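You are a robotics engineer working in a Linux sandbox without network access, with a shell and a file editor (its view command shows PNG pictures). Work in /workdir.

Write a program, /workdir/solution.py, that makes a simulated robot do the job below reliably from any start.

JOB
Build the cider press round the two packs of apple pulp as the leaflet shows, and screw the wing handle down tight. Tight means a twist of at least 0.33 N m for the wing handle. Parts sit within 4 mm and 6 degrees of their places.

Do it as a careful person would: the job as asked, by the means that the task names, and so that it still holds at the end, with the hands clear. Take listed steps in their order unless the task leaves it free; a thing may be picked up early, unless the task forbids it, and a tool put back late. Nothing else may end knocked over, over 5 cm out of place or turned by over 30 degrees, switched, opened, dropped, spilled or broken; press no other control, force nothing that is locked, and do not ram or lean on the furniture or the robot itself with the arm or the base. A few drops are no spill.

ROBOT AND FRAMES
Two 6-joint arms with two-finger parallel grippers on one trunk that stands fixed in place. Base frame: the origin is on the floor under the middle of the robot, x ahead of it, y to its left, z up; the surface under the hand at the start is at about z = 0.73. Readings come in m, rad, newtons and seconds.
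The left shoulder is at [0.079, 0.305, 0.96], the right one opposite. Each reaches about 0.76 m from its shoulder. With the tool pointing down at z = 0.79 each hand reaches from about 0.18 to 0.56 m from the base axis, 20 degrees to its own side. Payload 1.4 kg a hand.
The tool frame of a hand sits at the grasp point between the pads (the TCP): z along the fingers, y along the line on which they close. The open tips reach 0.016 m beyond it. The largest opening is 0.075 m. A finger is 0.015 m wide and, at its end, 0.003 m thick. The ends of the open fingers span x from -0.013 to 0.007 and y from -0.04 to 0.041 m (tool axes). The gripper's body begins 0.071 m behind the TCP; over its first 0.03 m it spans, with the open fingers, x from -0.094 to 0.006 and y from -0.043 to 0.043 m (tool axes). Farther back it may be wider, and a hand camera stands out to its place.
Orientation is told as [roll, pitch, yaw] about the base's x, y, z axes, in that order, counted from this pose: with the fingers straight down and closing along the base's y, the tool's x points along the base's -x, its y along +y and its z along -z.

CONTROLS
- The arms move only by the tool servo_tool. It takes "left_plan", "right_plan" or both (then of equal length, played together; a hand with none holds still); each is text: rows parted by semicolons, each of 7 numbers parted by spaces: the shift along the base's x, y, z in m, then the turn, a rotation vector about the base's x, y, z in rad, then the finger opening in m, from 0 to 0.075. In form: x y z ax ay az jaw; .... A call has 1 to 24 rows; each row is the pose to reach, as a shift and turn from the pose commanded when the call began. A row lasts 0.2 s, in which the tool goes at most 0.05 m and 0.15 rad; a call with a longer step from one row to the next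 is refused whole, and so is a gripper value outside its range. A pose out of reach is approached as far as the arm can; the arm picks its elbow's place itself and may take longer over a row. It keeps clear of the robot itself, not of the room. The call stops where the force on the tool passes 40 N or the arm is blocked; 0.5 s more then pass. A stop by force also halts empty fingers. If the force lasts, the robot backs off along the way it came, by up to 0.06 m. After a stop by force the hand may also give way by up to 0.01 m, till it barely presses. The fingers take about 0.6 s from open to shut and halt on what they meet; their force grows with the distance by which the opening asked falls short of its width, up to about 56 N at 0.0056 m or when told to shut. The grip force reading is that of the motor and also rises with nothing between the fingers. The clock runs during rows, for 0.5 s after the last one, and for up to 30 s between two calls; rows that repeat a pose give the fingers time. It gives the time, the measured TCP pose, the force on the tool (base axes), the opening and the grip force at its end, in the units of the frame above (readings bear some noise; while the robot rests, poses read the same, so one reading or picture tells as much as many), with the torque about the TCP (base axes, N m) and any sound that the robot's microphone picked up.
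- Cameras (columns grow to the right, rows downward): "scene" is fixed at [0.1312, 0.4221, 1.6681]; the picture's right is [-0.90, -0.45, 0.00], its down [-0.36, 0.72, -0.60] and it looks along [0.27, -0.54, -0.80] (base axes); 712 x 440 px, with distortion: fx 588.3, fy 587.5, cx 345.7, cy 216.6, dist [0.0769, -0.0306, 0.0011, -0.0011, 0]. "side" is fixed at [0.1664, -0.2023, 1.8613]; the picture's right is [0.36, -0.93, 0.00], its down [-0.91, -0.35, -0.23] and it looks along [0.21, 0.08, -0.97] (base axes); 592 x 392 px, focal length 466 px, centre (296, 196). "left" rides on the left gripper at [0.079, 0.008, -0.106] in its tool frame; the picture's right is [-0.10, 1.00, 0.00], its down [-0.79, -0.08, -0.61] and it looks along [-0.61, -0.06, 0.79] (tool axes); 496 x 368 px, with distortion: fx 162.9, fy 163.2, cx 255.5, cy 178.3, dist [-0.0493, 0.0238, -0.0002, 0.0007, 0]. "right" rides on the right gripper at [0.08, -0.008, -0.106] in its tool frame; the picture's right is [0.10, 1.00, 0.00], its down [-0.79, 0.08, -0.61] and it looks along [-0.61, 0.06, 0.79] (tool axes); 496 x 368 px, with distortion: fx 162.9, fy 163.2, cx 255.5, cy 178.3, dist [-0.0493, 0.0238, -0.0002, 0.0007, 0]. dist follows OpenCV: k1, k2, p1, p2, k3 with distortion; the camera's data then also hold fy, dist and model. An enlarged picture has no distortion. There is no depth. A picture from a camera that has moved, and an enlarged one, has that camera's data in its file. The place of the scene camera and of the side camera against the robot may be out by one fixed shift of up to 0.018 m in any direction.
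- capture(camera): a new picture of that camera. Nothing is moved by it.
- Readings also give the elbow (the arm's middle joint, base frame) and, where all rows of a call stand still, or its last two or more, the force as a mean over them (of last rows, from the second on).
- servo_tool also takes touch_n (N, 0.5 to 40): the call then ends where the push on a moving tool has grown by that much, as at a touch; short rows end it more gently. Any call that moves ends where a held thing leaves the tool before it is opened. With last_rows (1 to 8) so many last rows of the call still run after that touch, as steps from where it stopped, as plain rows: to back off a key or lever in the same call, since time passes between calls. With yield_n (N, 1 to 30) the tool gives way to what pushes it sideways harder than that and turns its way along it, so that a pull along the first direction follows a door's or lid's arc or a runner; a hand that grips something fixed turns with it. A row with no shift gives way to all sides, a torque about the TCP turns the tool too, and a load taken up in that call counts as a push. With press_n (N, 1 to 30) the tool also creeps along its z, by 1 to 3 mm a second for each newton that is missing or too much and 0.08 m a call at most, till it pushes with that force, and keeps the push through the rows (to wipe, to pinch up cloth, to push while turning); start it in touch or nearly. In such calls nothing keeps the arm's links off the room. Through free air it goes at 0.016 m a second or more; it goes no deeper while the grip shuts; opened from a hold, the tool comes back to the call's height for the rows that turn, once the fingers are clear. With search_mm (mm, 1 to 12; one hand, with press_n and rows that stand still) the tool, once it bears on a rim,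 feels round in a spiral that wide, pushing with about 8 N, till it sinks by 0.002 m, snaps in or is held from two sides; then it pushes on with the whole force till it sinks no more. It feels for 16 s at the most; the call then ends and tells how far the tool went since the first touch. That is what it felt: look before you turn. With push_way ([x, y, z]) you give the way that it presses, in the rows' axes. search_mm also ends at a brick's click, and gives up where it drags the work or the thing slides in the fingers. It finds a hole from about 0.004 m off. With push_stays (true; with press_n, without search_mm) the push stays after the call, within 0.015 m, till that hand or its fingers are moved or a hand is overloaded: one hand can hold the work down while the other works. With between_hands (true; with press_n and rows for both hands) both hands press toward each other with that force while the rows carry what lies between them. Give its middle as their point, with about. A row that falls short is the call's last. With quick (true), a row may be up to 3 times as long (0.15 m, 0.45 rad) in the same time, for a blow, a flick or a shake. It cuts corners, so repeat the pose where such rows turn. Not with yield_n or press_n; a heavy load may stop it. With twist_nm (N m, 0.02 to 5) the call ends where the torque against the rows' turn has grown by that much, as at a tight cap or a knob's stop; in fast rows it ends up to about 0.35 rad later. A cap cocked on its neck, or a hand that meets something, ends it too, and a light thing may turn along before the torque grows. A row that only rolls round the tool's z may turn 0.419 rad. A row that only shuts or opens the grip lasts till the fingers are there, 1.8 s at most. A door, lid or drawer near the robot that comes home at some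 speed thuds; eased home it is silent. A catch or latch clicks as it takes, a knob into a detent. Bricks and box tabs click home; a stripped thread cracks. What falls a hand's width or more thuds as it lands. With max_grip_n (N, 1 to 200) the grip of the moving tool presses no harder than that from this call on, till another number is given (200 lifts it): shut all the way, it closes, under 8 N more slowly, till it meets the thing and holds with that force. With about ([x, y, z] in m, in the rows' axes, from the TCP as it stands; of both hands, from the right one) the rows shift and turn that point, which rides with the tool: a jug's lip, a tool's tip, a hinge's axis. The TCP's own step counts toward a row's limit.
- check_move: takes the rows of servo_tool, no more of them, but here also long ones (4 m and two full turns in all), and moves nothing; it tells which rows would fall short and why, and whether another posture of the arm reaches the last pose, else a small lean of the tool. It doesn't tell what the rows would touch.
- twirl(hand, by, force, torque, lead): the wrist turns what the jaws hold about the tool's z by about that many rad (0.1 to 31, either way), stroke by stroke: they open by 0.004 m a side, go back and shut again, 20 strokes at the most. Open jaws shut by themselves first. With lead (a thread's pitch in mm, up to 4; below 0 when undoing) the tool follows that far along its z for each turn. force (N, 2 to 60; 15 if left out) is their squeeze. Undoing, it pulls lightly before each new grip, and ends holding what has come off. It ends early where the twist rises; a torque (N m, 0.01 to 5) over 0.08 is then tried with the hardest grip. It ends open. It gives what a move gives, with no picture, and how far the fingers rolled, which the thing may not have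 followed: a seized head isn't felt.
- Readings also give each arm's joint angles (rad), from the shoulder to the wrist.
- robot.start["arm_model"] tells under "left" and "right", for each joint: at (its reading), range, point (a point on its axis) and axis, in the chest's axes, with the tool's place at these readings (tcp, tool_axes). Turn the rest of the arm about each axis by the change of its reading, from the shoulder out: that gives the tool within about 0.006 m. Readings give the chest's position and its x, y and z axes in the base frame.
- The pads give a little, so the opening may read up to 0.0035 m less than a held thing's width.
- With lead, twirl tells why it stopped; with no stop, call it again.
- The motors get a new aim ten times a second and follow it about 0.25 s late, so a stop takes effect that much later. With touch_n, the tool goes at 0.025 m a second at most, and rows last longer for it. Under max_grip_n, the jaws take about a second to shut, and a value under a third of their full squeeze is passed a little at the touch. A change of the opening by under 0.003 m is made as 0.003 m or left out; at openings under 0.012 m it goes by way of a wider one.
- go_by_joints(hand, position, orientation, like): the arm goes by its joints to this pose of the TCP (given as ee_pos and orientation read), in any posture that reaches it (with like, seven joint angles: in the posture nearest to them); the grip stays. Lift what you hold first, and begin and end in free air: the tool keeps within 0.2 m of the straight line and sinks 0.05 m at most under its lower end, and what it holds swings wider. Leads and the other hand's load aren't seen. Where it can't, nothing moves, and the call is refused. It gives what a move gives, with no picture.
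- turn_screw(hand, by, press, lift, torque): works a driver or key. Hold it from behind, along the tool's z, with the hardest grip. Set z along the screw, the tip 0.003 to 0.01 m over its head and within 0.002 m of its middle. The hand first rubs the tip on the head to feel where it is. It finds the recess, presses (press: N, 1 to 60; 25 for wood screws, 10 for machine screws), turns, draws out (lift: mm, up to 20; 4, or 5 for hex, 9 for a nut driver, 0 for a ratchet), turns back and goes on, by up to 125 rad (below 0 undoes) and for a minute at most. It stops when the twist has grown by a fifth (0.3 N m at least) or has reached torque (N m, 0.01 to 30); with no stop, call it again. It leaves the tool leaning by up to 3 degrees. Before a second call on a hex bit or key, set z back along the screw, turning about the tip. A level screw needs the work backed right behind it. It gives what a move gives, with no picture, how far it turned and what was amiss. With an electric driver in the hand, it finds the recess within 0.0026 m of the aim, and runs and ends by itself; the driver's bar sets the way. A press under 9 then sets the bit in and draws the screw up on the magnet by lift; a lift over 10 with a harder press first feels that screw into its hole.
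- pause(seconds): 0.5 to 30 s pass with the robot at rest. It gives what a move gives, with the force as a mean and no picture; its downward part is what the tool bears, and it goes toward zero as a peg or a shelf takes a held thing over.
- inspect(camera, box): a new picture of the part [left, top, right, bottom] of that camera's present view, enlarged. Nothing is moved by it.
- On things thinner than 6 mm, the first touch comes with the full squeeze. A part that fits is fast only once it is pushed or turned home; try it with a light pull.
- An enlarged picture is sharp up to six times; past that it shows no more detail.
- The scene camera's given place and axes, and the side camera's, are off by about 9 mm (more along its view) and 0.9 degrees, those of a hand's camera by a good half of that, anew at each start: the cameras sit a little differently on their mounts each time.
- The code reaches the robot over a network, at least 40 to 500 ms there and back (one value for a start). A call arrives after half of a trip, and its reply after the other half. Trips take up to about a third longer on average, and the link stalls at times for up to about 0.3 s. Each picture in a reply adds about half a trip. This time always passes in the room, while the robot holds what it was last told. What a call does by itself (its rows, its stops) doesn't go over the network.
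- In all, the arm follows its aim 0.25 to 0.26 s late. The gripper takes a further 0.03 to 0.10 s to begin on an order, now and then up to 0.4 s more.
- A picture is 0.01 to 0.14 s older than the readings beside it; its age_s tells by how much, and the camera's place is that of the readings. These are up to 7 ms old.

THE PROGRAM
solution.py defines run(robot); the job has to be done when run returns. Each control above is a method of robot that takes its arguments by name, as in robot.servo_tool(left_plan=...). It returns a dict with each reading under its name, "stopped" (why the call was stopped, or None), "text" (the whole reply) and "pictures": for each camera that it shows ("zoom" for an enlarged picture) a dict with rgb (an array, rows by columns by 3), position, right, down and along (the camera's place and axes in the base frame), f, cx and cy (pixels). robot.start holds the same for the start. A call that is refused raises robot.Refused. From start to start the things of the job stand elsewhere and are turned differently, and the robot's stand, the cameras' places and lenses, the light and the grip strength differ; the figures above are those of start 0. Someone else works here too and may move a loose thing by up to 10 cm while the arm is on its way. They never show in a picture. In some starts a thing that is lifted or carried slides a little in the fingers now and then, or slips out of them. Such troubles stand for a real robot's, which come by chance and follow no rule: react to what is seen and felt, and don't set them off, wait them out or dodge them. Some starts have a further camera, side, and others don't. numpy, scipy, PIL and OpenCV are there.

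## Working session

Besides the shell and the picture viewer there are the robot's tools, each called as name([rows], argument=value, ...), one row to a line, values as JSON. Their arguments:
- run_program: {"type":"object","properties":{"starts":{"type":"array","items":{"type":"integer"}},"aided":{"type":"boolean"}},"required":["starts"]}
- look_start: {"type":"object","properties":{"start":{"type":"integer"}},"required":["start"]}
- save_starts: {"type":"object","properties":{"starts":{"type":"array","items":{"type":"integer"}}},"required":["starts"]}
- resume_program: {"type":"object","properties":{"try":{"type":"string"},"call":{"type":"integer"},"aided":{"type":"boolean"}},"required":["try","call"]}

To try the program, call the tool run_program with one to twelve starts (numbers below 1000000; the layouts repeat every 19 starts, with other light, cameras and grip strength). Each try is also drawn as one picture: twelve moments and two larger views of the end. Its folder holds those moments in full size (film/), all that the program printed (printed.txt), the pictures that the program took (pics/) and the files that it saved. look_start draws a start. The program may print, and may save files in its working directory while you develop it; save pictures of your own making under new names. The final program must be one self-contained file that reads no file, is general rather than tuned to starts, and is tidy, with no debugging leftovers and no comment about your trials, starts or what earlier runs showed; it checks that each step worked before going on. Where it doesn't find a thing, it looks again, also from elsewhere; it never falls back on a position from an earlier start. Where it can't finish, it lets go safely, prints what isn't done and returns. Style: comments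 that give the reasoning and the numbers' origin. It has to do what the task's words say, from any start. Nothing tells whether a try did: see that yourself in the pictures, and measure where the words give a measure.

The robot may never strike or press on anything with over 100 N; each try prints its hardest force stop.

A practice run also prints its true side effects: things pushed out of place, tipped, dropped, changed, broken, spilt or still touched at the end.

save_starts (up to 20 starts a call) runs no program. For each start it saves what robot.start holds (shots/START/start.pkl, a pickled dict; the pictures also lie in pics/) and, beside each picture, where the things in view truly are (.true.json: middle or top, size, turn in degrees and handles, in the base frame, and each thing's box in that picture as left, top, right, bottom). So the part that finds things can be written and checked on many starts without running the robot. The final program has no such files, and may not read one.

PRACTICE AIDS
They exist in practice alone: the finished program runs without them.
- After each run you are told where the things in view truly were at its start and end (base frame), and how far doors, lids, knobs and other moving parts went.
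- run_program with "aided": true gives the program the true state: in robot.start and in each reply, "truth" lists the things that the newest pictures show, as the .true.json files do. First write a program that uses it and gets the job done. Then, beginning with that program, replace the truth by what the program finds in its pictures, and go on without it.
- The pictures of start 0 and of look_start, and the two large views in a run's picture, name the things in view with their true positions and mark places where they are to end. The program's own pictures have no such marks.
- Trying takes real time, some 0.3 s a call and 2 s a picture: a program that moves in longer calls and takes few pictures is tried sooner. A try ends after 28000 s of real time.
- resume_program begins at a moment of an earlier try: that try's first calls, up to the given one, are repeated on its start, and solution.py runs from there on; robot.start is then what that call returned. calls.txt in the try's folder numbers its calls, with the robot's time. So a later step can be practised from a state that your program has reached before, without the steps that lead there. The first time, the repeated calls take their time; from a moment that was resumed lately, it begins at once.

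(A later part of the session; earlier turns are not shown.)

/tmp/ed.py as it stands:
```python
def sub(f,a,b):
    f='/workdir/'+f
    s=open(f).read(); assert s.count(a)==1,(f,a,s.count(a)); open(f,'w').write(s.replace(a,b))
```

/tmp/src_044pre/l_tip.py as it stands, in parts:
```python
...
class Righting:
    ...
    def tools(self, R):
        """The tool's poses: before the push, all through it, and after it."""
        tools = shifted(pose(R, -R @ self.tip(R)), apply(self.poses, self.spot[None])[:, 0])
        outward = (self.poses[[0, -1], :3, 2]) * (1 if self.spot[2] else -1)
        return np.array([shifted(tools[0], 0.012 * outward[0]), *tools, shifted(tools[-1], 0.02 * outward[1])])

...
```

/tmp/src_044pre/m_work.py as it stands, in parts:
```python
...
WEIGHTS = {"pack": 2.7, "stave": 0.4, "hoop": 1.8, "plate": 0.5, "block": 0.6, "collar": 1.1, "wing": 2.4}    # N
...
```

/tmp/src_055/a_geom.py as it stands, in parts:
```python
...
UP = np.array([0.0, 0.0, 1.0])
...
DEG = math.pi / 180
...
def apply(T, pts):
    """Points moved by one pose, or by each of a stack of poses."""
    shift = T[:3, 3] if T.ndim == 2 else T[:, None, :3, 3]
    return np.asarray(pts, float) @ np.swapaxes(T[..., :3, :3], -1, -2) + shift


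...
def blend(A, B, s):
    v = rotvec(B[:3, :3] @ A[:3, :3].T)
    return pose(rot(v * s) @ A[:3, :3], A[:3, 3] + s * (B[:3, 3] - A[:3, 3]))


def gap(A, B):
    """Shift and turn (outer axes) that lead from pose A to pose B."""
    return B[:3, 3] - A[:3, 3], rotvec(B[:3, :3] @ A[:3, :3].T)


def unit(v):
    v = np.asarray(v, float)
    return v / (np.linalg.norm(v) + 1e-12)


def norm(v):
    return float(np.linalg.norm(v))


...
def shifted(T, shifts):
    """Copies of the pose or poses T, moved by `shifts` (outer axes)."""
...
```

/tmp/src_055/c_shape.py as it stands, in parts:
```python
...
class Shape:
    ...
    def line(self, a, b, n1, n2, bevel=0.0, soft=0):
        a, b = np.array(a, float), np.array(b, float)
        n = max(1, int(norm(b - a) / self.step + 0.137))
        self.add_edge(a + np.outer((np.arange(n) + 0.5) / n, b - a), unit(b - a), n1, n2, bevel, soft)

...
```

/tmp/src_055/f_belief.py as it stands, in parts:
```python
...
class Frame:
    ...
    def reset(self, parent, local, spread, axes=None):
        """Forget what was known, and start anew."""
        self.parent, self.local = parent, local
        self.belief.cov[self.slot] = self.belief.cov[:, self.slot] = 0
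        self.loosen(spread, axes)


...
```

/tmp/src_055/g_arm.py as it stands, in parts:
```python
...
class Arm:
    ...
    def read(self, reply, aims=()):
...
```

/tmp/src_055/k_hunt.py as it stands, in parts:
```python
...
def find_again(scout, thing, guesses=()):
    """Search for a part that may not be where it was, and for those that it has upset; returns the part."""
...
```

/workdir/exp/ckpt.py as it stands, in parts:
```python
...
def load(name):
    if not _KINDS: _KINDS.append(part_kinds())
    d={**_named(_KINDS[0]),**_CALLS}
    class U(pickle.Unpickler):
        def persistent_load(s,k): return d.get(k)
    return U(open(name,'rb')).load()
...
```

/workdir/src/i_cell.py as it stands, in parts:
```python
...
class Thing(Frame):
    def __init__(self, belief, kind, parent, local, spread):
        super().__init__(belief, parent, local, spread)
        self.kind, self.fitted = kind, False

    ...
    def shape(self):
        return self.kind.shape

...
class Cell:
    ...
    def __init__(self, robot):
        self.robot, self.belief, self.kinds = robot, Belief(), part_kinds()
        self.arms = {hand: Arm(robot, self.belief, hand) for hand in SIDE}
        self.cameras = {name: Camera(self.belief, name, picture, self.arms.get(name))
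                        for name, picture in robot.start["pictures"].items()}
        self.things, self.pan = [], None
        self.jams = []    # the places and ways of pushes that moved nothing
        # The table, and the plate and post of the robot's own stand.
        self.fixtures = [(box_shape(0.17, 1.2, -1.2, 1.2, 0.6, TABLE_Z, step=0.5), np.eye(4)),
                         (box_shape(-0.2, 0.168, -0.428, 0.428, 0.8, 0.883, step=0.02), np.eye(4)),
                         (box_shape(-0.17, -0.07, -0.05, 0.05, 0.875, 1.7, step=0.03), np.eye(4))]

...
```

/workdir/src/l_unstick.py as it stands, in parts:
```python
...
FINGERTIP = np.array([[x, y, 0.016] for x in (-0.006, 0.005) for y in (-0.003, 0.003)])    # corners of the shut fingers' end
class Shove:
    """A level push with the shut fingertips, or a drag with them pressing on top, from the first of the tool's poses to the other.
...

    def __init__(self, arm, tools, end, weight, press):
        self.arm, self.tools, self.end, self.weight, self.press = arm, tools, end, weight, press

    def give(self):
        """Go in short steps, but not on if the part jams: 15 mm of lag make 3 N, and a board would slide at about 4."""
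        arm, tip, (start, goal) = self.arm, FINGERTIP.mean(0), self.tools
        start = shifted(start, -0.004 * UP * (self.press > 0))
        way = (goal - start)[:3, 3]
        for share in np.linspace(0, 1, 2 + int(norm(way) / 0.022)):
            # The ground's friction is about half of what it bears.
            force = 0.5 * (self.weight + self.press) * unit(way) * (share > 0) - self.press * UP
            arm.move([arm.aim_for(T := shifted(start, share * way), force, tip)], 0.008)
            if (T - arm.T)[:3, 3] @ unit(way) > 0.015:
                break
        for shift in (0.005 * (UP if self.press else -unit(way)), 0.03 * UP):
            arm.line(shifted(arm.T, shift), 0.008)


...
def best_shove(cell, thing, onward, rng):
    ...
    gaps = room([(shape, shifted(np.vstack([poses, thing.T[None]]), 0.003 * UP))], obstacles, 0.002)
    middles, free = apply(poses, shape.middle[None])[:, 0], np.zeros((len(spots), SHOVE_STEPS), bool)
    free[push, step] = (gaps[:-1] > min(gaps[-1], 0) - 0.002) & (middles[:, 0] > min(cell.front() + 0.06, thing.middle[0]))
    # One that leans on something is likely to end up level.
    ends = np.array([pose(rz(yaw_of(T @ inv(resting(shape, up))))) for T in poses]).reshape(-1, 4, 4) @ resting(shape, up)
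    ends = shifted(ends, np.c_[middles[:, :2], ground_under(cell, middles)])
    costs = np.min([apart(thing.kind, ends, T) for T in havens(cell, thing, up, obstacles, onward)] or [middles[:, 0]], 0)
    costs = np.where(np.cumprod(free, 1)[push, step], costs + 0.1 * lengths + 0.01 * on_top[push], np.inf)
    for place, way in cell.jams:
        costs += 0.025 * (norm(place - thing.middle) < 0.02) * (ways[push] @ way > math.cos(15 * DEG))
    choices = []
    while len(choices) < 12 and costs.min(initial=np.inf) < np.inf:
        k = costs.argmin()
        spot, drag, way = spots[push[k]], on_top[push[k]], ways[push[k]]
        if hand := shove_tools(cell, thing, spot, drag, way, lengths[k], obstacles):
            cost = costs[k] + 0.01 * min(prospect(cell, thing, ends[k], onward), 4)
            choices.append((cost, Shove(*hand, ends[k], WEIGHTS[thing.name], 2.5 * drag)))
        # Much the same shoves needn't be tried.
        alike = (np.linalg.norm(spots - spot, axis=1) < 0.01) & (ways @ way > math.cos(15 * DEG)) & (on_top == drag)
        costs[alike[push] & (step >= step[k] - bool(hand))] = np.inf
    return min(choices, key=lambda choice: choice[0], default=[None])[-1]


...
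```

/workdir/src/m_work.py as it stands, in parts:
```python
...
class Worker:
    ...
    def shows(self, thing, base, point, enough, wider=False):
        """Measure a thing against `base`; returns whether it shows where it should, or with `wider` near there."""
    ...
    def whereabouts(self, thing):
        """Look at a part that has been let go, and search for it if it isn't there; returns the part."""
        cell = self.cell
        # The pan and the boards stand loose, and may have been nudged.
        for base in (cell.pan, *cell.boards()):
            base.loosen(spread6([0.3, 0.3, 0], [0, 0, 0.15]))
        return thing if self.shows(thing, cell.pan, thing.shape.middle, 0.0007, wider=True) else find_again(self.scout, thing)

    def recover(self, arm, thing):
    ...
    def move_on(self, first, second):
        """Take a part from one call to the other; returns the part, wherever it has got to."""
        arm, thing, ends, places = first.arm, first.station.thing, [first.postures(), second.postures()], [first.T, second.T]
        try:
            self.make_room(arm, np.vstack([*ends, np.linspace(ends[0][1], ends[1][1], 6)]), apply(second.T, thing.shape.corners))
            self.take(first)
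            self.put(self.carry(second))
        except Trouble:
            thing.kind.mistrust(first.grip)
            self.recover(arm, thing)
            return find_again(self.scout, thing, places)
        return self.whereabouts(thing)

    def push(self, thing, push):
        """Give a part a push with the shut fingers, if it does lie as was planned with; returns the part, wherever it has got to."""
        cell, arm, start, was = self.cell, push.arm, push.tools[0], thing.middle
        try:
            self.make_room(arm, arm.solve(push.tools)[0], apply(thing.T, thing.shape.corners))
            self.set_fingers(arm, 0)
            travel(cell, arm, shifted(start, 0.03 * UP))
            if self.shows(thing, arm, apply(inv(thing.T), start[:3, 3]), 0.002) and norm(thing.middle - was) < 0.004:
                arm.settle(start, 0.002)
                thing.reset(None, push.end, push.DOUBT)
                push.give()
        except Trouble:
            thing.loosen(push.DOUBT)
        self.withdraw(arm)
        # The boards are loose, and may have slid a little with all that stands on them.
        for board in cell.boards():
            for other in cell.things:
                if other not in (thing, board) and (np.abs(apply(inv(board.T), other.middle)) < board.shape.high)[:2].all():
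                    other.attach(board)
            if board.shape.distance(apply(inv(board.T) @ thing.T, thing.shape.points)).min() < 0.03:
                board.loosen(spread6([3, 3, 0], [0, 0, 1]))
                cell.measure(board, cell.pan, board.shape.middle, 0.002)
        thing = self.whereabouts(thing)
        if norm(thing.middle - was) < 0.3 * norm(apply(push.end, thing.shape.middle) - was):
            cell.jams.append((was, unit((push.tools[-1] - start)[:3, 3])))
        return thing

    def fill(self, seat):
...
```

View /workdir/runs/057_start91/film.png

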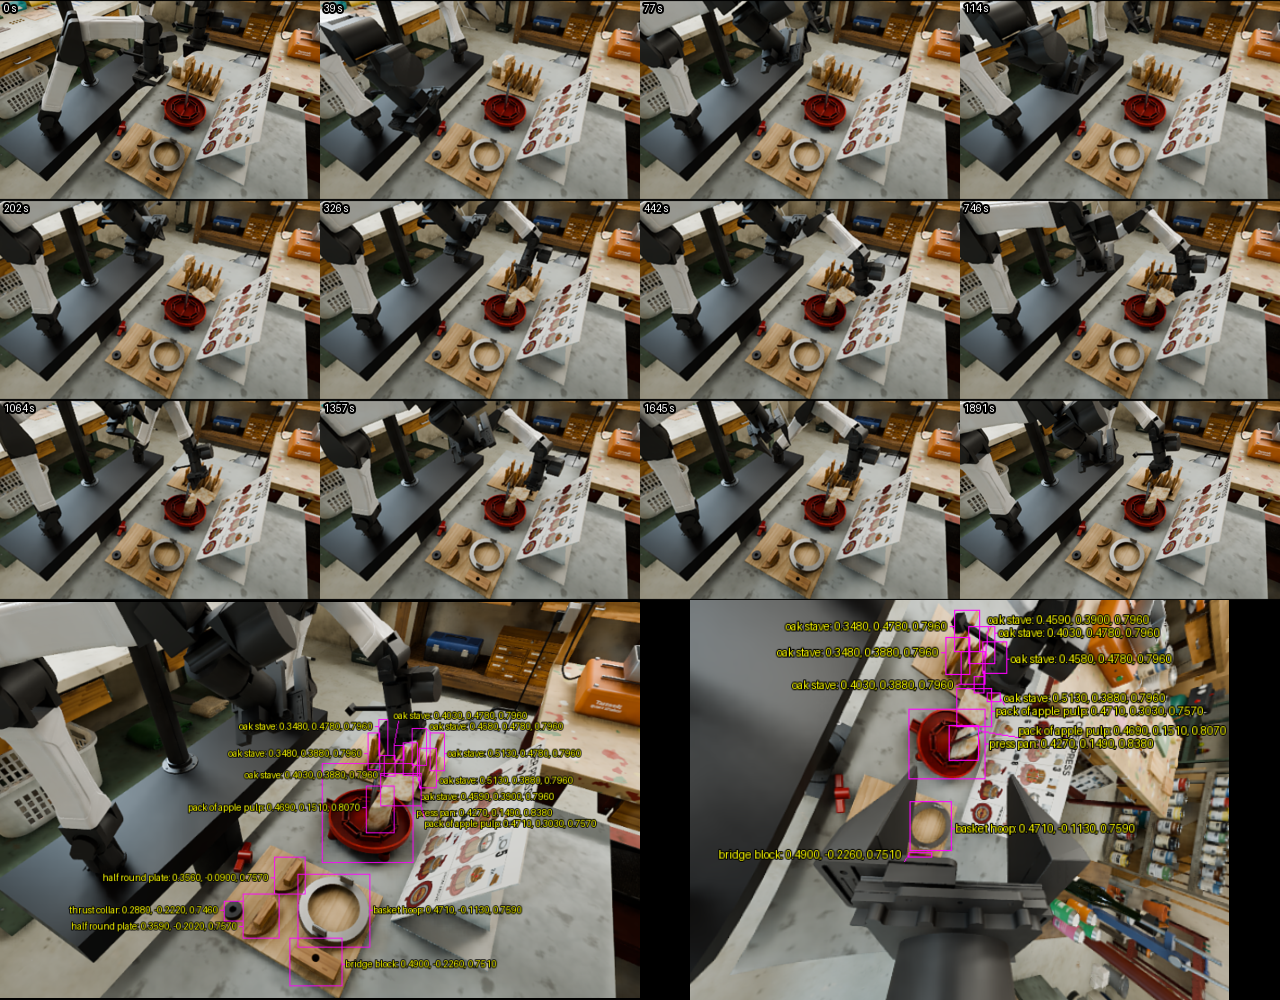

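```bash
cd /workdir && cat > /tmp/o4.py <<'E'
import pickle,sys,numpy as np
np.set_printoptions(precision=1,suppress=True,linewidth=170)
R=pickle.load(open('runs/%s/rec.pkl'%sys.argv[1],'rb'))
print(type(R),len(R)); 
L=R if isinstance(R,list) else R[0]
print([type(x) for x in L[5]] if isinstance(L[5],(tuple,list)) else L[5].keys())
E
python3 /tmp/o4.py 057_start91; sed -n 1,45p exp/dev.py
```

```text
<class 'tuple'> 3
import pickle, os, time, sys, traceback, io
np.set_printoptions(precision=4,suppress=True,linewidth=200)
_LOG=open('log.txt','w')
def log(*a):
    print('%3d'%REC.n,*a,file=_LOG,flush=True)
def mm(v): return np.round(np.asarray(v)*1000,1)
def dg(v): return np.round(np.asarray(v)/DEG,2)
class Rec:
    def __init__(s,robot):
        s.r=robot; s.start=robot.start; s.Refused=robot.Refused; s.n=0; s.f=open('rec.pkl','wb'); s.dump('start',{},robot.start); s.last=robot.start; s.truth=robot.start.get('truth')
    def dump(s,name,k,r):
        r=dict(r); r['pictures']={c:{**p,'rgb':cv2.imencode('.png',p['rgb'])[1]} for c,p in r.get('pictures',{}).items()}
        pickle.dump((name,k,r),s.f); s.f.flush()
    def __getattr__(s,name):
        def f(**k):
            r=getattr(s.r,name)(**k); s.n+=1; s.dump(name,k,r); s.truth=r.get('truth',s.truth)
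            extra=[l for l in r['text'].split('\n') if l and not l.startswith(('left_','right_','time_s','chest','picture','left joints allow','right joints allow'))]
            if name not in('capture','inspect','check_move'):
                s.last=r
                if r['stopped'] or extra: log('   >>',name,r['stopped'],extra)
            return r
        return f
# ---- checkpoints: the whole object graph, with code objects and shapes by name
exec(open('/workdir/exp/ckpt.py').read())
# ---- overlays
_OV={}
def _flush():
    os.makedirs('ov',exist_ok=True)
    for n,im in list(_OV.items()):
        cv2.imwrite('ov/%04d.jpg'%n,im,[1,85])
    _OV.clear()
_shoot=Cell.shoot
def shoot(self,camera,pts=None):
    _flush(); s=_shoot(self,camera,pts)
    if s: s.n=REC.n; _canvas(s)
    return s
def _canvas(s):
    if s.n not in _OV:
        im=cv2.imread('ov/%04d.jpg'%s.n) if os.path.exists('ov/%04d.jpg'%s.n) else None
        if im is None:
            im=cv2.resize(s.view.rgb[:,:,::-1],None,fx=744/s.view.width,fy=744/s.view.width,interpolation=cv2.INTER_CUBIC); cv2.putText(im,'%d %s'%(s.n,s.name),(3,18),0,0.6,(0,255,255),2)
        _OV[s.n]=im
    return _OV[s.n]
Cell.shoot=shoot
_fit=Fit.__init__Traceback (most recent call last):
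  File "/tmp/o4.py", line 6, in <module>
    print([type(x) for x in L[5]] if isinstance(L[5],(tuple,list)) else L[5].keys())
                                                ~^^^
IndexError: string index out of range
```

```bash
cd /workdir && cat > /tmp/o4.py <<'E'
import pickle,sys,numpy as np
np.set_printoptions(precision=1,suppress=True,linewidth=170)
f=open('runs/%s/rec.pkl'%sys.argv[1],'rb'); n=int(sys.argv[2])-1; lo,hi=map(int,sys.argv[3:5]); hand=sys.argv[5]
while True:
    try: name,k,r=pickle.load(f)
    except EOFError: break
    n+=1
    if lo<=n<=hi and name=='servo_tool' and hand+'_plan' in k:
        rows=k[hand+'_plan'].split(';'); last=np.array(rows[-1].split(),float)
        print(n,len(rows),last[:3]*1000,np.array(r[hand+'_ee_pos'])*1000,np.array(r[hand+'_wrist_force']),r['stopped'])
E
python3 /tmp/o4.py 057_start91 121 455 487 left; W=200 ./lg 057_start91 | awk '$1>=453 && $1<=487' | cut -c1-200; ls runs/057_start91/ov | awk '$1>"0450" && $1<"0490"' | tr '\n' ' '
```

```text
456 6 [ -3.8   3.4 -35.4] [527.2 308.5 787.6] [-1.7 -1.   0.4] None
457 3 [ 2.4 -1.3  2.3] [528.4 308.  787.7] [-1.4  1.1 -0.3] None
458 3 [ 1.  -1.2  2.9] [529.1 307.2 789.6] [ 0.8 -0.4  0.3] None
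459 3 [-0.2 -0.7 -0.1] [529.2 307.1 789.6] [-0.2 -0.6  0.7] None
460 7 [-29.7   1.2  -2.6] [512.1 307.3 790.3] [ 0.9 -0.6  0.6] None
461 6 [-19.4  -0.   -0.1] [506.9 306.5 793.8] [5.  0.  1.5] None
462 8 [32.3 -1.3  6.2] [513.8 306.7 794.3] [-0.2  0.2 -0.1] None
463 8 [ 3.3  0.1 34.4] [512.  306.6 823.5] [-0.5 -0.1 -1.4] None
464 5 [-2.9  0.6 63.4] [510.7 306.9 888.7] [ 1.1 -0.2  0. ] None
475 16 [-337.8  153.1  148.7] [ 174.4  462.7 1040.3] [-0.8  3.6  3.4] None
479 12 [113.4 -82.6 164.6] [ 287.5  378.1 1202.2] [-1.2  0.2 -0.2] None
482 10 [  70.6  154.  -184.5] [ 359.3  529.3 1021. ] [-0.7 -3.2 -1.4] None
485 24 [-43.7  71.8 -79. ] [313.  602.3 940.8] [-0.8 -5.9  0. ] None
486 5 [ -7.3  19.9 -16.3] [308.  621.6 925.7] [0.2 6.1 0.4] None
453 TROUBLE  rating 1.23 pack 5 [0.471 0.302 0.757] [-0.94 -0.28  0.19]
453 TROUBLE hunted pack moved [96.7  4.1  7.2] to [0.471 0.302 0.757] up [-0.94 -0.28  0.19] t 1419.9
453 TROUBLE over: found anew moved [96.7  4.1  7.2] up [-0.94 -0.28  0.19]
453 TROUBLE pushed to [0.471 0.302 0.757] [-0.94 -0.28  0.19] off [ 15.94 -12.4  -31.34] 1419.9
453 NOT SEATED, rests at [0.471 0.302 0.757] up [-0.94 -0.28  0.19]
453 PLAN none pack [(array([0.471, 0.302, 0.757]), array([-0.94, -0.28,  0.19]))]
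453 PLAN push TROUBLE Shove 0.0 None left pack [0.471 0.302 0.757] [-0.94 -0.28  0.19] tool [ 0.  0. -1.] by [-134.     2.7    0. ] want [0.358 0.286 0.75 ] [-15.69  12.67  29.28]
466   see 466 left pack q0.33 n19 s5 [ 2.6 -4.  -6.4] [ 1.48 22.59 -5.03] BAD
467   see 467 right pack q0.37 n22 s0 [ 1.4 -0.8 -1.7] [-1.27 -2.04  0.65] BAD
468   see 468 scene pack q0.31 n17 s8 [13.3  3.5 -4.6] [ 0.31 13.52 22.25] BAD
472   see 469 scene pack q0.40 n15 s8 [15.6 20.7 -8.4] [10.75  9.22 16.94] BAD
472   see 470 right pack q0.36 n22 s0 [ 1.9 -0.4 -1.7] [-1.12 -2.35  1.15] BAD
472   see 471 left pack q0.31 n19 s6 [-1.9 -2.9 -2.3] [ 0.5  31.19  9.66] BAD
472   see 472 side pack q0.25 n19 s2 [-0.   2.3  8.2] [12.96  0.13  4.93] BAD
472   see 470 right pack q0.36 n22 s0 [ 1.9 -0.4 -1.7] [-1.12 -2.35  1.15] BAD
472   see 471 left pack q0.31 n19 s6 [-1.9 -2.9 -2.3] [ 0.5  31.19  9.66] BAD
472   see 472 side pack q0.25 n19 s2 [-0.   2.3  8.2] [12.96  0.13  4.93] BAD
472   see 469 scene pack q0.40 n15 s8 [15.6 20.7 -8.4] [10.75  9.22 16.94] BAD
472   see 471 left pack q0.31 n19 s6 [-1.9 -2.9 -2.3] [ 0.5  31.19  9.66] BAD
472   see 472 side pack q0.25 n19 s2 [-0.   2.3  8.2] [12.96  0.13  4.93] BAD
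472   see 469 scene pack q0.40 n15 s8 [15.6 20.7 -8.4] [10.75  9.22 16.94] BAD
472   see 470 right pack q0.36 n22 s0 [ 1.9 -0.4 -1.7] [-1.12 -2.35  1.15] BAD
472   see 472 side pack q0.25 n19 s2 [-0.   2.3  8.2] [12.96  0.13  4.93] BAD
472   see 469 scene pack q0.40 n15 s8 [15.6 20.7 -8.4] [10.75  9.22 16.94] BAD
472   see 470 right pack q0.36 n22 s0 [ 1.9 -0.4 -1.7] [-1.12 -2.35  1.15] BAD
472   see 471 left pack q0.31 n19 s6 [-1.9 -2.9 -2.3] [ 0.5  31.19  9.66] BAD
472   see 469 scene pack q0.40 n15 s8 [15.6 20.7 -8.4] [10.75  9.22 16.94] BAD
472   see 470 right pack q0.36 n22 s0 [ 1.9 -0.4 -1.7] [-1.12 -2.35  1.15] BAD
472   see 471 left pack q0.31 n19 s6 [-1.9 -2.9 -2.3] [ 0.5  31.19  9.66] BAD
472   see 472 side pack q0.25 n19 s2 [-0.   2.3  8.2] [12.96  0.13  4.93] BAD
487 TROUBLE  rating 1.14 pack 5 [0.47  0.302 0.757] [-0.94 -0.29  0.19]
487 TROUBLE hunted pack moved [112.5  15.9   7. ] to [0.47  0.302 0.757] up [-0.94 -0.29  0.19] t 1520.7
487 TROUBLE over: found anew moved [112.5  15.9   7. ] up [-0.94 -0.29  0.19]
487 TROUBLE pushed to [0.47  0.302 0.757] [-0.94 -0.29  0.19] off [ 15.96 -13.39 -29.14] 1520.7
487 NOT SEATED, rests at [0.47  0.302 0.757] up [-0.94 -0.29  0.19]
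487 PLAN none pack [(array([0.47 , 0.302, 0.757]), array([-0.94, -0.29,  0.19]))]
487 PLAN push TROUBLE Shove 0.0 None left pack [0.47  0.302 0.757] [-0.94 -0.29  0.19] tool [ 0.  0. -1.] by [-26.4 -12.    0. ] want [0.457 0.299 0.75 ] [-11.14  17.34  -5.04]
0451.jpg 0452.jpg 0453.jpg 0455.jpg 0465.jpg 0466.jpg 0467.jpg 0468.jpg 0469.jpg 0470.jpg 0471.jpg 0472.jpg 0476.jpg 0477.jpg 0478.jpg 0480.jpg 0481.jpg 0483.jpg 0484.jpg 0487.jpg 
```

```bash
cd /workdir && W=200 ./lg 057_start91 | awk '$1>=239 && $1<=328' | grep -v PLAN | cut -c1-130 | awk '!s[$0]++' | head -70; cat src/k_hunt.py
```

```text
239 TROUBLE  rating 1.21 pack 5 [0.495 0.296 0.755] [-0.99  0.03  0.16]
239 TROUBLE hunted pack moved [40.3 -7.8 -2.3] to [0.495 0.296 0.755] up [-0.99  0.04  0.17] t 709.4
239 TROUBLE over: found anew moved [ 65.4 -13.5   5.3] up [-0.99  0.04  0.17]
239 TROUBLE pushed to [0.495 0.296 0.755] [-0.99  0.04  0.17] off [  9.85   1.33 -18.28] 709.4
239 NOT SEATED, rests at [0.495 0.296 0.755] up [-0.99  0.04  0.17]
253   see 253 side pack q0.25 n25 s0 [ 0.3 -0.2  0.1] [-0.05  0.18  0.2 ] BAD
254   see 254 scene pack q0.39 n25 s3 [-8.8  3.4 -1.1] [-0.26 -0.06  2.  ] BAD
258   see 258 side pack q0.23 n24 s1 [1.  0.1 0.6] [0.09 0.04 0.19] BAD
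258   see 258 side pack q0.29 n28 s2 [-6.4  1.6 -0.6] [-0.03 -0.5   2.24] BAD
258   see 256 right pack q0.33 n26 s0 [-0.1 -0.2  0.2] [-0.07 -0.18 -0.04] BAD
258 TROUBLE over: same moved [-21.1  33.6  28.9] up [-0.85  0.    0.53]
258 TROUBLE pushed to [0.4   0.344 0.779] [-0.85  0.    0.53] off [32.14 -3.2  11.57] 766.3
258 NOT SEATED, rests at [0.4   0.344 0.779] up [-0.85  0.    0.53]
260   see 260 left pack q0.39 n20 s5 [ 1.3 -1.9  0.5] [ 0.29  0.73 -0.32] BAD
261   see 261 side pack q0.25 n12 s0 [0.3 0.2 0.1] [ 0.01  0.05 -0.43] BAD
266 TROUBLE pushed to [0.4   0.343 0.78 ] [-0.84  0.    0.55] off [32.88 -5.37 18.86] 812.0
266 NOT SEATED, rests at [0.4   0.343 0.78 ] up [-0.84  0.    0.55]
268   see 268 left pack q0.29 n17 s0 [-0.1  0.1 -0. ] [-0.01 -0.03 -0.2 ] BAD
269   see 269 side pack q0.28 n28 s0 [ 0.1  0.1 -0.1] [ 0.   -0.16  0.06] BAD
273   see 273 side pack q0.28 n28 s0 [ 0.2  0.2 -0.1] [-0.01 -0.11  0.01] BAD
275   see 275 left pack q0.32 n22 s1 [-0.9  0.6 -0.6] [-0.02 -0.04 -0.  ] BAD
279   see 277 right pack q0.37 n29 s9 [-15.5  -2.5  -6.5] [ 0.11  1.6  -0.96] BAD
279   see 278 left pack q0.32 n21 s0 [0.1 0.3 0.3] [0.11 0.18 0.01] BAD
279   see 279 side pack q0.37 n28 s27 [27.6  4.5 11.1] [ 0.53 -3.23  0.34] BAD
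279   see 278 left pack q0.35 n22 s2 [-5.7  0.6 -0.6] [ 0.12 -0.05  2.29] BAD
279   see 279 side pack q0.31 n27 s1 [ 2.8  0.6 -0. ] [ 0.26 -0.34 -1.99] BAD
279   see 278 left pack q0.33 n22 s0 [-0.1  2.1 -1.3] [1.7  0.85 0.27] BAD
279   see 278 left pack q0.35 n28 s4 [ 2.4 -1.1  0.1] [-0.03 -0.62 -0.31] BAD
279 TROUBLE over: same moved [ 3.6 22.2  6.4] up [-0.71 -0.04  0.7 ]
279 TROUBLE pushed to [0.404 0.365 0.787] [-0.71 -0.04  0.7 ] off [ 44.23   9.13 -28.41] 853.1
279 NOT SEATED, rests at [0.404 0.365 0.787] up [-0.71 -0.04  0.7 ]
281   see 281 left pack q0.39 n19 s0 [ 0.4 -0.4  0.2] [ 0.04 -0.03 -0.13] BAD
283   see 283 right pack q0.37 n22 s0 [-0.  0.  0.] [-0.03  0.   -0.13] BAD
287 TROUBLE pushed to [0.404 0.366 0.787] [-0.71 -0.05  0.7 ] off [44.71 -1.81 -2.01] 898.9
287 NOT SEATED, rests at [0.404 0.366 0.787] up [-0.71 -0.05  0.7 ]
289   see 289 left pack q0.34 n28 s2 [-0.4  1.2 -0.6] [ 0.03 -0.05  0.04] BAD
291   see 291 right pack q0.39 n26 s0 [-0. -0. -0.] [-0.07 -0.01 -0.08] BAD
294   see 294 left pack q0.32 n29 s1 [ 0.  -0.3 -0.6] [-0.02 -0.16 -0.09] BAD
296   see 296 right pack q0.39 n26 s0 [ 0.  0. -0.] [-0.01  0.02 -0.06] BAD
300   see 298 right pack q0.33 n23 s0 [ 1.4  0.7 -0.1] [ 0.18 -0.12 -0.14] BAD
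300   see 299 left pack q0.39 n21 s0 [-0.8 -0.6  0.4] [-0.37  0.66  0.26] BAD
300   see 298 right pack q0.40 n26 s0 [-1.2  1.2  0.7] [ 0.54  2.08 -3.07] BAD
300   see 298 right pack q0.35 n27 s0 [0.1 0.2 0.1] [-0.   -0.09 -0.16] BAD
300 TROUBLE pushed to [0.406 0.367 0.788] [-0.59 -0.03  0.8 ] off [53.51  0.49 -2.2 ] 940.4
300 NOT SEATED, rests at [0.406 0.367 0.788] up [-0.59 -0.03  0.8 ]
303   see 303 right pack q0.33 n27 s0 [ 0.1 -0.1 -0.1] [ 0.04 -0.06 -0.1 ] BAD
304   see 304 side pack q0.31 n32 s0 [ 0.   0.1 -0.2] [-0.16  0.   -0.11] BAD
307   see 307 right pack q0.34 n27 s0 [0. 0. 0.] [-0.07  0.   -0.11] BAD
309   see 309 side pack q0.31 n32 s0 [ 0.   0.1 -0.1] [-0.13 -0.02 -0.09] BAD
313   see 311 right pack q0.38 n27 s2 [ 9.7  1.9 -1.3] [ 0.05 -4.25  1.01] BAD
313   see 313 side pack q0.34 n32 s2 [-1.2  0.1 -0.1] [-0.3   0.62 -1.  ] BAD
313   see 313 side pack q0.30 n30 s0 [ 0.1  0.1 -0. ] [ 0.07 -0.17  0.03] BAD
313   see 310 scene pack q0.29 n29 s0 [ 0.3 -0.1 -0.2] [-0.24 -0.1  -0.3 ] BAD
313   see 310 scene pack q0.30 n27 s1 [-0.4  1.4  0.4] [0.76 0.18 0.06] BAD
313   see 311 right pack q0.35 n27 s0 [ 0.  -0.2  0.4] [-0.13 -0.07  0.01] BAD
313   see 311 right pack q0.39 n27 s0 [ 0.1  0.3 -0.1] [ 0.03 -0.06 -0.17] BAD
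313   see 312 left pack q0.39 n23 s5 [ 2.6 -0.5 -0. ] [ 0.06 -0.54 -1.16] BAD
328 TROUBLE  rating 1.17 pack 5 [0.495 0.295 0.756] [-0.99  0.03  0.17]
328 TROUBLE hunted pack moved [ 91.7 -67.9 -34.1] to [0.495 0.295 0.755] up [-0.98  0.03  0.17] t 1029.0
328 TROUBLE over: found anew moved [ 88.7 -71.4 -32.8] up [-0.98  0.03  0.17]
328 TROUBLE pushed to [0.495 0.295 0.755] [-0.98  0.03  0.17] off [-74.06  31.79  16.76] 1029.0
328 NOT SEATED, rests at [0.495 0.295 0.755] up [-0.98  0.03  0.17]


# ------------------------------------------------- finding a part gone astray
def crests(colour):
    """The thin lines along which the colour changes most, as cosine and sine of twice their normal's angle; faint ones count less."""
    gx, gy = (cv2.Sobel(colour, cv2.CV_32F, *d, scale=1 / 8) for d in ((1, 0), (0, 1)))
    xx, xy, yy = (cv2.GaussianBlur((a * b).sum(2), (0, 0), 0.5) for a, b in ((gx, gx), (gx, gy), (gy, gy)))
    power, angle = np.hypot(xx - yy, 2 * xy), np.arctan2(2 * xy, xx - yy)
    px, across = np.float32(level_grid((0, 0), power.shape, 1)[..., ::-1]), np.dstack([np.cos(angle / 2), np.sin(angle / 2)])
    before, after = (cv2.remap(power, px + s * across, None, cv2.INTER_LINEAR, borderMode=cv2.BORDER_REPLICATE) for s in (-1, 1))
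    strength = (power > before) * (power >= after) * power / (power + 0.035 ** 2 + 0.5 * cv2.GaussianBlur(power, (0, 0), 3))
    return np.dstack([np.cos(angle), np.sin(angle)]) * strength[..., None]


def overhang(shape, T, obstacles):
    """How far (up to 30 mm) a part's middle lies outside the points at which it touches something."""
    own, touching = apply(T, shape.points), []
    for other, place in obstacles:
        theirs = apply(place, other.points)
        touching += [own[other.distance(apply(inv(place), own)) < 0.004], theirs[shape.distance(apply(inv(T), theirs)) < 0.004]]
    compass = np.array([rz(a * DEG)[0] for a in range(0, 360, 20)]).T
    return -((np.vstack(touching) - apply(T, shape.middle)) @ compass).max(0, initial=-0.03).min()


class Hunt:
    """Searches enlarged shots for a part in any attitude, in a block of space round a spot on the table.

    It goes by the edges that the known things leave unexplained: first for short straight
    sticks on which the shots agree, then for the part with one of its edges on such a stick.
    """

    STEP, REACH = 0.003, 0.19
    # Each round: the edges' blur (pixels), how many samples of them are scored, how many poses are kept, and their scatter (m).
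    ROUNDS = ((3, 32, 3500, 0.003), (3, 48, 2000, 0.003), (2, 64, 1200, 0.002), (2, 64, 700, 0.0015),
              (1.2, 96, 400, 0.001), (1.2, 96, 300, 0.001), (1.2, 96, 250, 0))

    def __init__(self, cell, shots, spot):
        self.cell, self.shots, self.rng = cell, shots, np.random.default_rng(len(shots))
        self.images = [self.unexplained(shot) for shot in shots]
        self.low = spot - [self.REACH, self.REACH, 0.01]
        steps = [np.arange(0, size, self.STEP) for size in (2 * self.REACH, 2 * self.REACH, 0.26)]
        self.grid = self.low + np.stack(np.meshgrid(*steps, indexing="ij"), -1)
        # How far each point of the grid is from anything known, up to 50 mm.
        self.room = np.full(self.grid.shape[:3], 0.05)
        for shape, T in cell.obstacles():
            local = apply(inv(T), self.grid)
            close = ((local > shape.low - 0.05) & (local < shape.high + 0.05)).all(3)
            self.room[close] = np.minimum(self.room[close], shape.distance(local[close]))

    def unexplained(self, shot):
        """For each blur, an image of a shot's crests less those of the known things, and of how deep these things lie."""
        cell, view, leaflet = self.cell, shot.view, self.cell.kinds["leaflet"].shape
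        pixels = level_grid((0, 0), (view.height, view.width), 1)[..., ::-1]
        rays = view.rays(pixels[1::3, 1::3])
        lengths = np.linalg.norm(rays, axis=1)
        # The leaflet is full of edges, so nothing is sought before it.
        depth = np.min([np.where((d := shape.depth(inv(T)[:3, 3], rays / lengths[:, None] @ T[:3, :3])) < 9, d * (shape is not leaflet), 9)
                        for shape, T in cell.screens(shot)], 0)
        depth = np.float32(depth / lengths).reshape(pixels[1::3, 1::3].shape[:2])
        depth = cv2.resize(depth, (view.width, view.height), interpolation=cv2.INTER_NEAREST)
        known = []
        for thing in cell.things:
            X = inv(shot.T) @ thing.T
            known.append(np.hstack(Outline(view, thing.shape, X, cell.screens(shot, thing), 2000).place(X)[:2]))
        px, normals = np.hsplit(np.vstack(known), 2)
        away, k = cKDTree(px).query(pixels, distance_upper_bound=6)
        field, close = crests(view.colour), np.isfinite(away)
        px, (nx, ny) = px[k[close]], normals[k[close]].T
        alike = (field[close] * np.c_[nx * nx - ny * ny, 2 * nx * ny]).sum(1) / (np.linalg.norm(field[close], axis=1) + 1e-6)
        aside = ((pixels[close] - px) * np.c_[nx, ny]).sum(1)
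        field[close] *= (1 - np.exp(-(aside / 2.5) ** 4) * np.clip(alike, 0, 1) ** 2)[:, None]
        # Taking off the surroundings' mean leaves little of wood grain, which runs one way all over.
        sharp = {b: cv2.GaussianBlur(field, (0, 0), b) - 0.7 * cv2.GaussianBlur(field, (0, 0), 3 + 2 * b) for b, *_ in self.ROUNDS}
        return {blur: np.dstack([2.5 * blur * image, depth]) for blur, image in sharp.items()}

    def score(self, edges, poses, blur, slack, loose=False):
        """How well edge samples show at each pose, less a fine for reaching into things or, unless `loose`, floating."""
        edges, total, count = np.float32(edges), 0, 0
        for shot, images in zip(self.shots, self.images):
            X = np.float32(inv(shot.T) @ poses)
            eyes, (fx, fy), (cx, cy) = inv(X)[:, :3, 3], np.float32(shot.view.focal), np.float32(shot.view.centre - 0.5)
            facing = np.maximum(*(eyes @ n.T - (edges[:, :3] * n).sum(1) for n in (edges[:, 6:9], edges[:, 9:12]))) > 0
            pts, tangents = ((X[:, :3, :3].reshape(-1, 3) @ edges[:, k:k + 3].T).reshape(len(X), 3, -1) for k in (0, 3))
            (x, y, z), (dx, dy, dz) = np.moveaxis(pts + X[:, :3, 3:], 1, 0), np.moveaxis(tangents, 1, 0)
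            found = cv2.remap(images[blur], x / z * fx + cx, y / z * fy + cy, cv2.INTER_NEAREST)
            seen, tx, ty = facing & (z < found[..., 2] + 0.003), dx - x / z * dz, dy - y / z * dz
            total += (seen * (found[..., 0] * (ty * ty - tx * tx) - 2 * found[..., 1] * tx * ty) / (tx * tx + ty * ty + 0.1)).sum(1)
            count += seen.sum(1)
        at = np.clip(np.round((apply(poses, edges[:, :3]) - self.low) / self.STEP).astype(int), 0, np.array(self.room.shape) - 1)
        gaps = self.room[at[..., 0], at[..., 1], at[..., 2]].min(1)
        fine = 30 * np.maximum(-slack - gaps, 0) + 10 * np.maximum(gaps - slack - 0.001, 0) * (not loose)
        return total / (count + 0.25 * len(edges) * len(self.shots)) - fine

    def climb(self, edges, poses, slack, loose=False):
        """Keep the best of the poses and scatter more round them, round after round; returns poses and scores, the best first."""
        size = np.sqrt((edges[:, :3] ** 2).mean(0)) + 0.002
        for blur, samples, keep, scatter in self.ROUNDS:
            few = edges[np.unique(np.linspace(0, len(edges) - 1, samples).astype(int))]
            batches = np.array_split(poses, len(poses) // 2000 + 1)
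            scores = np.concatenate([self.score(few, batch, blur, slack + scatter, loose) for batch in batches])
            best = np.argsort(-scores)[:20 * keep]
            # Of the poses that fill the same space, only the best is kept.
            R = poses[best, :3, :3]
            space = np.c_[poses[best, :3, 3], (R * size @ R.transpose(0, 2, 1)).reshape(-1, 9), R @ edges[:, :3].mean(0)]
            best = best[np.sort(np.unique(np.round(space / 0.012), axis=0, return_index=True)[1])[:keep]]
            poses, scores = poses[best], scores[best]
            if scatter:
                draws = scatter * self.rng.normal(size=(15 * len(poses), 6)) * (self.rng.random((15 * len(poses), 6)) < 0.6)
                moves = shifted(np.eye(4), draws[:, :3] * np.sqrt(size / size.mean()))
                moves[:, :3, :3] = Rotation.from_rotvec(draws[:, 3:] / np.sqrt(size @ size - size ** 2 + 0.01 ** 2)).as_matrix()
                poses = np.vstack([poses, np.repeat(poses, 15, 0) @ moves])
        return poses, scores

    def frames(self, x, z):
        """Rotations with the given x axes, and with their z axes as near to `z` as may be."""
        y = np.cross(z + 0.01 * self.rng.normal(size=x.shape), x)
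        R = np.stack([x, y, np.cross(x, y)], -1)
        return R / np.linalg.norm(R, axis=1, keepdims=True)

    def search(self, name, count):
        """The `count` most promising poses of a part that differ from each other."""
        rng, shape, free = self.rng, self.cell.kinds[name].shape, self.grid[(self.room > 0.003) & (self.room < 0.05)]
        stick = np.array([[x, 0, 0, 1, 0, 0, 0, 1, 0, 0, -1, 0] for x in np.linspace(-1, 1, 8) * min(0.018, 0.3 * shape.radius)])
        sticks = shifted(np.eye(4), rng.choice(free, 600000))
        sticks[:, :3, :3] = self.frames(rng.normal(size=(len(sticks), 3)) * [1, 1, 0.6], UP)
        sticks, scores = self.climb(stick, sticks, -0.004, loose=True)
        edges = shape.edges[shape.edges[:, 14] == 0, :12] - np.r_[shape.middle, np.zeros(9)]
        poses = rng.choice(sticks, 200000, p=scores ** 2 / (scores @ scores))
        on, along = rng.choice(edges, len(poses)), poses[:, :3, 0] * rng.choice([-1, 1], (len(poses), 1))
        # Most parts come to lie with one of their axes up, and many of them level.
        ups = np.where(rng.random((len(poses), 1)) < 0.5, rng.choice(np.r_[np.eye(3), -np.eye(3)], len(poses)), rng.normal(size=along.shape))
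        along[:, 2] *= (np.abs(along[:, 2]) > 0.25) | (rng.random(len(poses)) < 0.5)
        poses[:, :3, :3] = self.frames(along, UP) @ self.frames(on[:, 3:6], ups).transpose(0, 2, 1)
        poses[:, :3, 3] -= (poses[:, :3, :3] @ on[:, :3, None])[..., 0]
        if name == "stave":
            # In a groove, standing or on edge, little of it shows between the others.
            places = [[x, y, BOARD] for x in GROOVES for y in np.arange(-0.09, 0.09, 0.002)]
            grooved = [self.cell.rack().T @ shifted(resting(shape, up), places) @ pose(None, shape.middle) for up in (UP, (0, 1, 0))]
            poses = np.vstack([poses, *grooved])
        found = []
        for T in self.climb(edges, poses, 0.002)[0] @ pose(None, -shape.middle):
            if len(found) < count and all(shape.distance(apply(inv(other) @ T, shape.points)).max() > 0.008 for other in found):
                found.append(T)
        return found

    def rate(self, scout, name, T, spot):
        """Fit a part near the pose T; returns its rating and its pose. The real thing rates 0.7 to 1.3, phantoms under 0.6."""
        with self.cell.belief.trial():
            thing, quality = scout.examine(name, T, self.shots)
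            self.cell.things.remove(thing)
            shape, T, away = thing.shape, thing.T, norm((thing.middle - spot)[:2])
            shown = self.score(shape.edges[shape.edges[:, 14] == 0], T[None], 1.2, 0.004)[0]
            # The centre of weight may lie 8 mm off the middle, and a part seldom ends over 0.15 m from where it was.
            return quality + 2 * shown - 7 * max(overhang(shape, T, self.cell.obstacles()) - 0.008, 0) - 0.08 * (away / 0.15) ** 2, T

    def best(self, scout, name, guesses, spot):
        """The rating and the pose of the best match for a part that was at `spot`; the poses `guesses` are the likeliest."""
        shape = self.cell.kinds[name].shape
        tries = [self.rate(scout, name, T, spot) for T in self.search(name, 8)]
        T = max(tries, key=lambda one: one[0])[1]
        axis = T[:3, 2] if abs(T[2, 2]) > 0.5 else UP
        tries += [self.rate(scout, name, turned(T, a * DEG * axis, apply(T, shape.middle)), spot) for a in LOOKALIKES.get(name, ())]
        tries += [(rating + 0.05, T) for rating, T in (self.rate(scout, name, T, apply(T, shape.middle)) for T in guesses)]
        return max(tries, key=lambda one: one[0])


def find_again(scout, thing, guesses=()):
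    """Search for a part that may not be where it was, and for those that it has upset; returns the part."""
    cell, spot = scout.cell, np.r_[thing.middle[:2], TABLE_Z]
    missing, found, shots, aim = [(thing.name, [thing.T, *guesses], spot)], [], [], spot
    cell.forget(thing)
    for attempt, enough in enumerate((0.85, 0.75, 0.7, 0.66, 0.62)):
        arm, half = cell.arms["left" if aim[1] > 0 else "right"], 0.15 if aim is spot else 0.08
        if attempt == 2 and abs(aim[1]) < 0.2:
            arm = cell.other(arm)
        pts = patch(aim, half, half, 0.12)
        # The part may be anywhere within 10 cm and more, so the hands keep over that ground.
        with cell.keeping_over(patch(spot, 0.14, 0.14, 0.12)):
            with contextlib.suppress(Trouble):
                park(cell, cell.other(arm), pts)
            fresh = scout.views(arm, pts, 3)
        for shot, mark in itertools.product(fresh, [cell.pan, *cell.boards()]):
            cell.track(shot, mark)
        shots += fresh
        for other in [t for t in cell.things if t.name in WEIGHTS and not t.fitted and not attempt]:
            if norm((other.middle - spot)[:2]) < 0.17 and (fits := cell.reconcile(other, fresh)) and support(fits) < 0.4:
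                missing.append((other.name, [other.T], np.r_[other.middle[:2], TABLE_Z]))
                cell.forget(other)
        while missing:
            name, guesses, place = missing[0]
            rating, T = Hunt(cell, shots[-10:], place).best(scout, name, guesses, place)
            if rating < enough:
                # Next a closer look at the best match, and a wide one, by turns.
                aim = spot if attempt % 2 else np.r_[apply(T, cell.kinds[name].shape.middle)[:2], TABLE_Z]
                break
            found.append(scout.examine(name, T, shots)[0])
            del missing[0]
        else:
            break
    for shot in shots:
        cell.belief.retire(shot)
    if missing:
        found += scout.find([name for name, *_ in missing])
    return next(t for t in found if t.name == thing.name)
```

```bash
cd /workdir && cat > /tmp/e4.py <<'E'
exec(open('/tmp/ed.py').read())
sub('src/l_unstick.py','''    for place, way in cell.jams:
        costs += 0.025 * (norm(place - thing.middle) < 0.02) * (ways[push] @ way > math.cos(15 * DEG))
    choices = []
''','''    choices, strains = [], min(2, sum(norm(place - thing.middle) < 0.04 for place in cell.jams))
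''')
sub('src/l_unstick.py','''Shove(*hand, ends[k], WEIGHTS[thing.name], 2.5 * drag)''','''Shove(*hand, ends[k], WEIGHTS[thing.name], 2.5 * drag, strains)''')
sub('src/l_unstick.py','''    def __init__(self, arm, tools, end, weight, press):
        self.arm, self.tools, self.end, self.weight, self.press = arm, tools, end, weight, press

    def give(self):
        """Go in short steps, but not on if the part jams: 15 mm of lag make 3 N, and a board would slide at about 4."""
        arm, tip, (start, goal) = self.arm, FINGERTIP.mean(0), self.tools
''','''    def __init__(self, arm, tools, end, weight, press, strains):
        self.arm, self.tools, self.end, self.weight, self.press, self.strains = arm, tools, end, weight, press, strains

    def give(self):
        """Go in short steps; returns the share of the way at which the part jammed, or None.

        15 mm of lag make 3 N, and a board slides at about 4. Only for `strains` steps does the
        hand push harder, which eases a board aside where the part is wedged in a narrow gap.
        """
        arm, tip, (start, goal), strains, jam = self.arm, FINGERTIP.mean(0), self.tools, self.strains, None
''')
sub('src/l_unstick.py','''            if (T - arm.T)[:3, 3] @ unit(way) > 0.015:
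                break
        for shift in (0.005 * (UP if self.press else -unit(way)), 0.03 * UP):
            arm.line(shifted(arm.T, shift), 0.008)
''','''            strains -= (T - arm.T)[:3, 3] @ unit(way) > 0.015
            if strains < 0:
                jam = max(0.0, (arm.T - start)[:3, 3] @ way / (way @ way))
                break
        for shift in (0.005 * (UP if self.press else -unit(way)), 0.03 * UP):
            arm.line(shifted(arm.T, shift), 0.008)
        return jam
''')
sub('src/m_work.py','''        thing = self.whereabouts(thing)
        if norm(thing.middle - was) < 0.3 * norm(apply(push.end, thing.shape.middle) - was):
            cell.jams.append((was, unit((push.tools[-1] - start)[:3, 3])))
        return thing
''','''        return self.whereabouts(thing)
''')
sub('src/m_work.py','''                thing.reset(None, push.end, push.DOUBT)
                push.give()
''','''                before = thing.T
                thing.reset(None, push.end, push.DOUBT)
                if (jam := push.give()) is not None:
                    thing.reset(None, blend(before, push.end, jam), push.DOUBT)
                    cell.jams.append(was)
''')
sub('src/m_work.py','''        cell = self.cell
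        # The pan and the boards stand loose''','''        cell, was = self.cell, thing.middle
        # The pan and the boards stand loose''')
sub('src/m_work.py','''        return thing if self.shows(thing, cell.pan, thing.shape.middle, 0.0007, wider=True) else find_again(self.scout, thing)
''','''        # A match that is far off may be made of other things' edges.
        there = self.shows(thing, cell.pan, thing.shape.middle, 0.0007, wider=True) and norm(thing.middle - was) < 0.02
        return thing if there else find_again(self.scout, thing)
''')
sub('src/i_cell.py','''the places and ways of pushes that moved nothing''','''the places at which a shoved part has stuck''')
E
python3 /tmp/e4.py; grep -n "def give" -A22 src/l_tip.py; grep -n "def blend" -A6 src/a_geom.py; ./mk.sh exp/w2.py; cat resume.txt
```

```text
57:    def give(self):
58-        """Push step by step, so that the force has time to build up."""
59-        arm, tip, tools = self.arm, self.tip, self.tools[1:-1]
60-        spots, extra, sink = apply(tools, tip[None])[:, 0], 0.0, 0.0
61-        # Once the pack is over its pivot, its weight no longer holds it back.
62-        drags = self.DRAG * np.cos(np.linspace(0, math.pi / 2, len(spots)) * self.square)
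63-        for tool, spot, along, drag in zip(tools, spots, map(unit, np.gradient(spots, axis=0)), drags):
64-            inward = unit(self.pivot - spot)
65-            # Bearing down more steeply it may press harder, but from about 8 N on the soft wrist would buckle.
66-            press = self.PRESS / max(norm(inward[:2]), 0.65) * inward
67-            for _ in range(3):
68-                arm.move([arm.aim_for(shifted(tool, sink * inward), press + (drag + extra) * along, tip)], 0.006)
69-                # The tip follows a pack that sinks, and pushes harder on one that lags: about 25 mm take a newton.
70-                miss = (apply(arm.T, tip) - spot) * self.square
71-                sink, extra = np.clip(miss @ inward, -0.006, 0.008), np.clip(extra - 40 * miss @ along, -1, 1.5)
72-                if miss @ along > -0.005:
73-                    break
74-        arm.line(self.tools[-1], 0.008)
75-
76-
77-def best_righting(cell, pack):
78-    """The cost of the best way to stand a pack up at any edge of a board, and that way; None if there is none."""
79-    if not lies_down(pack) or abs(pack.T[2, 2]) > 0.07 or pack.middle[2] > TABLE_Z + 0.025:
84:def blend(A, B, s):
85-    v = rotvec(B[:3, :3] @ A[:3, :3].T)
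86-    return pose(rot(v * s) @ A[:3, :3], A[:3, 3] + s * (B[:3, 3] - A[:3, 3]))
87-
88-
89-def gap(A, B):
90-    """Shift and turn (outer axes) that lead from pose A to pose B."""
052_start91 121
```

resume_program(try="052_start91", call=121)

```text
start 91: the program ran to its end; ended at 1004 s after 224 calls; force stops 0; side effects: none; picture: runs/058_start91/film.png
truly, at the start (base frame, m): press pan middle [0.427, 0.149, 0.838], turned -89.0 degrees; oak stave middle [0.515, 0.475, 0.796], turned -90.0 degrees; oak stave middle [0.515, 0.385, 0.796], turned -90.0 degrees; oak stave middle [0.46, 0.475, 0.796], turned -90.0 degrees; oak stave middle [0.46, 0.385, 0.796], turned -90.0 degrees; oak stave middle [0.405, 0.475, 0.796], turned -90.0 degrees; oak stave middle [0.405, 0.385, 0.796], turned -90.0 degrees; oak stave middle [0.35, 0.475, 0.796], turned -90.0 degrees; oak stave middle [0.35, 0.385, 0.796], turned -90.0 degrees; pack of apple pulp middle [0.289, 0.541, 0.786], turned 72.0 degrees; half round plate middle [0.356, -0.09, 0.757], turned -89.0 degrees; pack of apple pulp middle [0.253, 0.424, 0.786], turned 137.0 degrees; half round plate middle [0.359, -0.202, 0.757], turned -89.0 degrees; basket hoop middle [0.471, -0.113, 0.759], turned -89.0 degrees; bridge block middle [0.49, -0.226, 0.751], turned -89.0 degrees; thrust collar middle [0.288, -0.222, 0.746], turned -89.0 degrees
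truly, at the end (base frame, m): press pan middle [0.427, 0.149, 0.838], turned -89.0 degrees; oak stave middle [0.505, 0.481, 0.796], turned -94.0 degrees; oak stave middle [0.498, 0.392, 0.796], turned -94.0 degrees; oak stave middle [0.45, 0.485, 0.796], turned -94.0 degrees; oak stave middle [0.444, 0.397, 0.796], turned -94.0 degrees; oak stave middle [0.395, 0.489, 0.796], turned -94.0 degrees; oak stave middle [0.389, 0.399, 0.796], turned -94.0 degrees; oak stave middle [0.34, 0.492, 0.796], turned -94.0 degrees; oak stave middle [0.334, 0.403, 0.796], turned -94.0 degrees; pack of apple pulp middle [0.469, 0.151, 0.807], turned -89.0 degrees; half round plate middle [0.356, -0.09, 0.757], turned -89.0 degrees; pack of apple pulp middle [0.413, 0.148, 0.807], turned -89.0 degrees; half round plate middle [0.359, -0.202, 0.757], turned -89.0 degrees; basket hoop middle [0.471, -0.113, 0.759], turned -89.0 degrees; bridge block middle [0.49, -0.226, 0.751], turned -89.0 degrees; thrust collar middle [0.288, -0.222, 0.746], turned -89.0 degrees
ok 345
```

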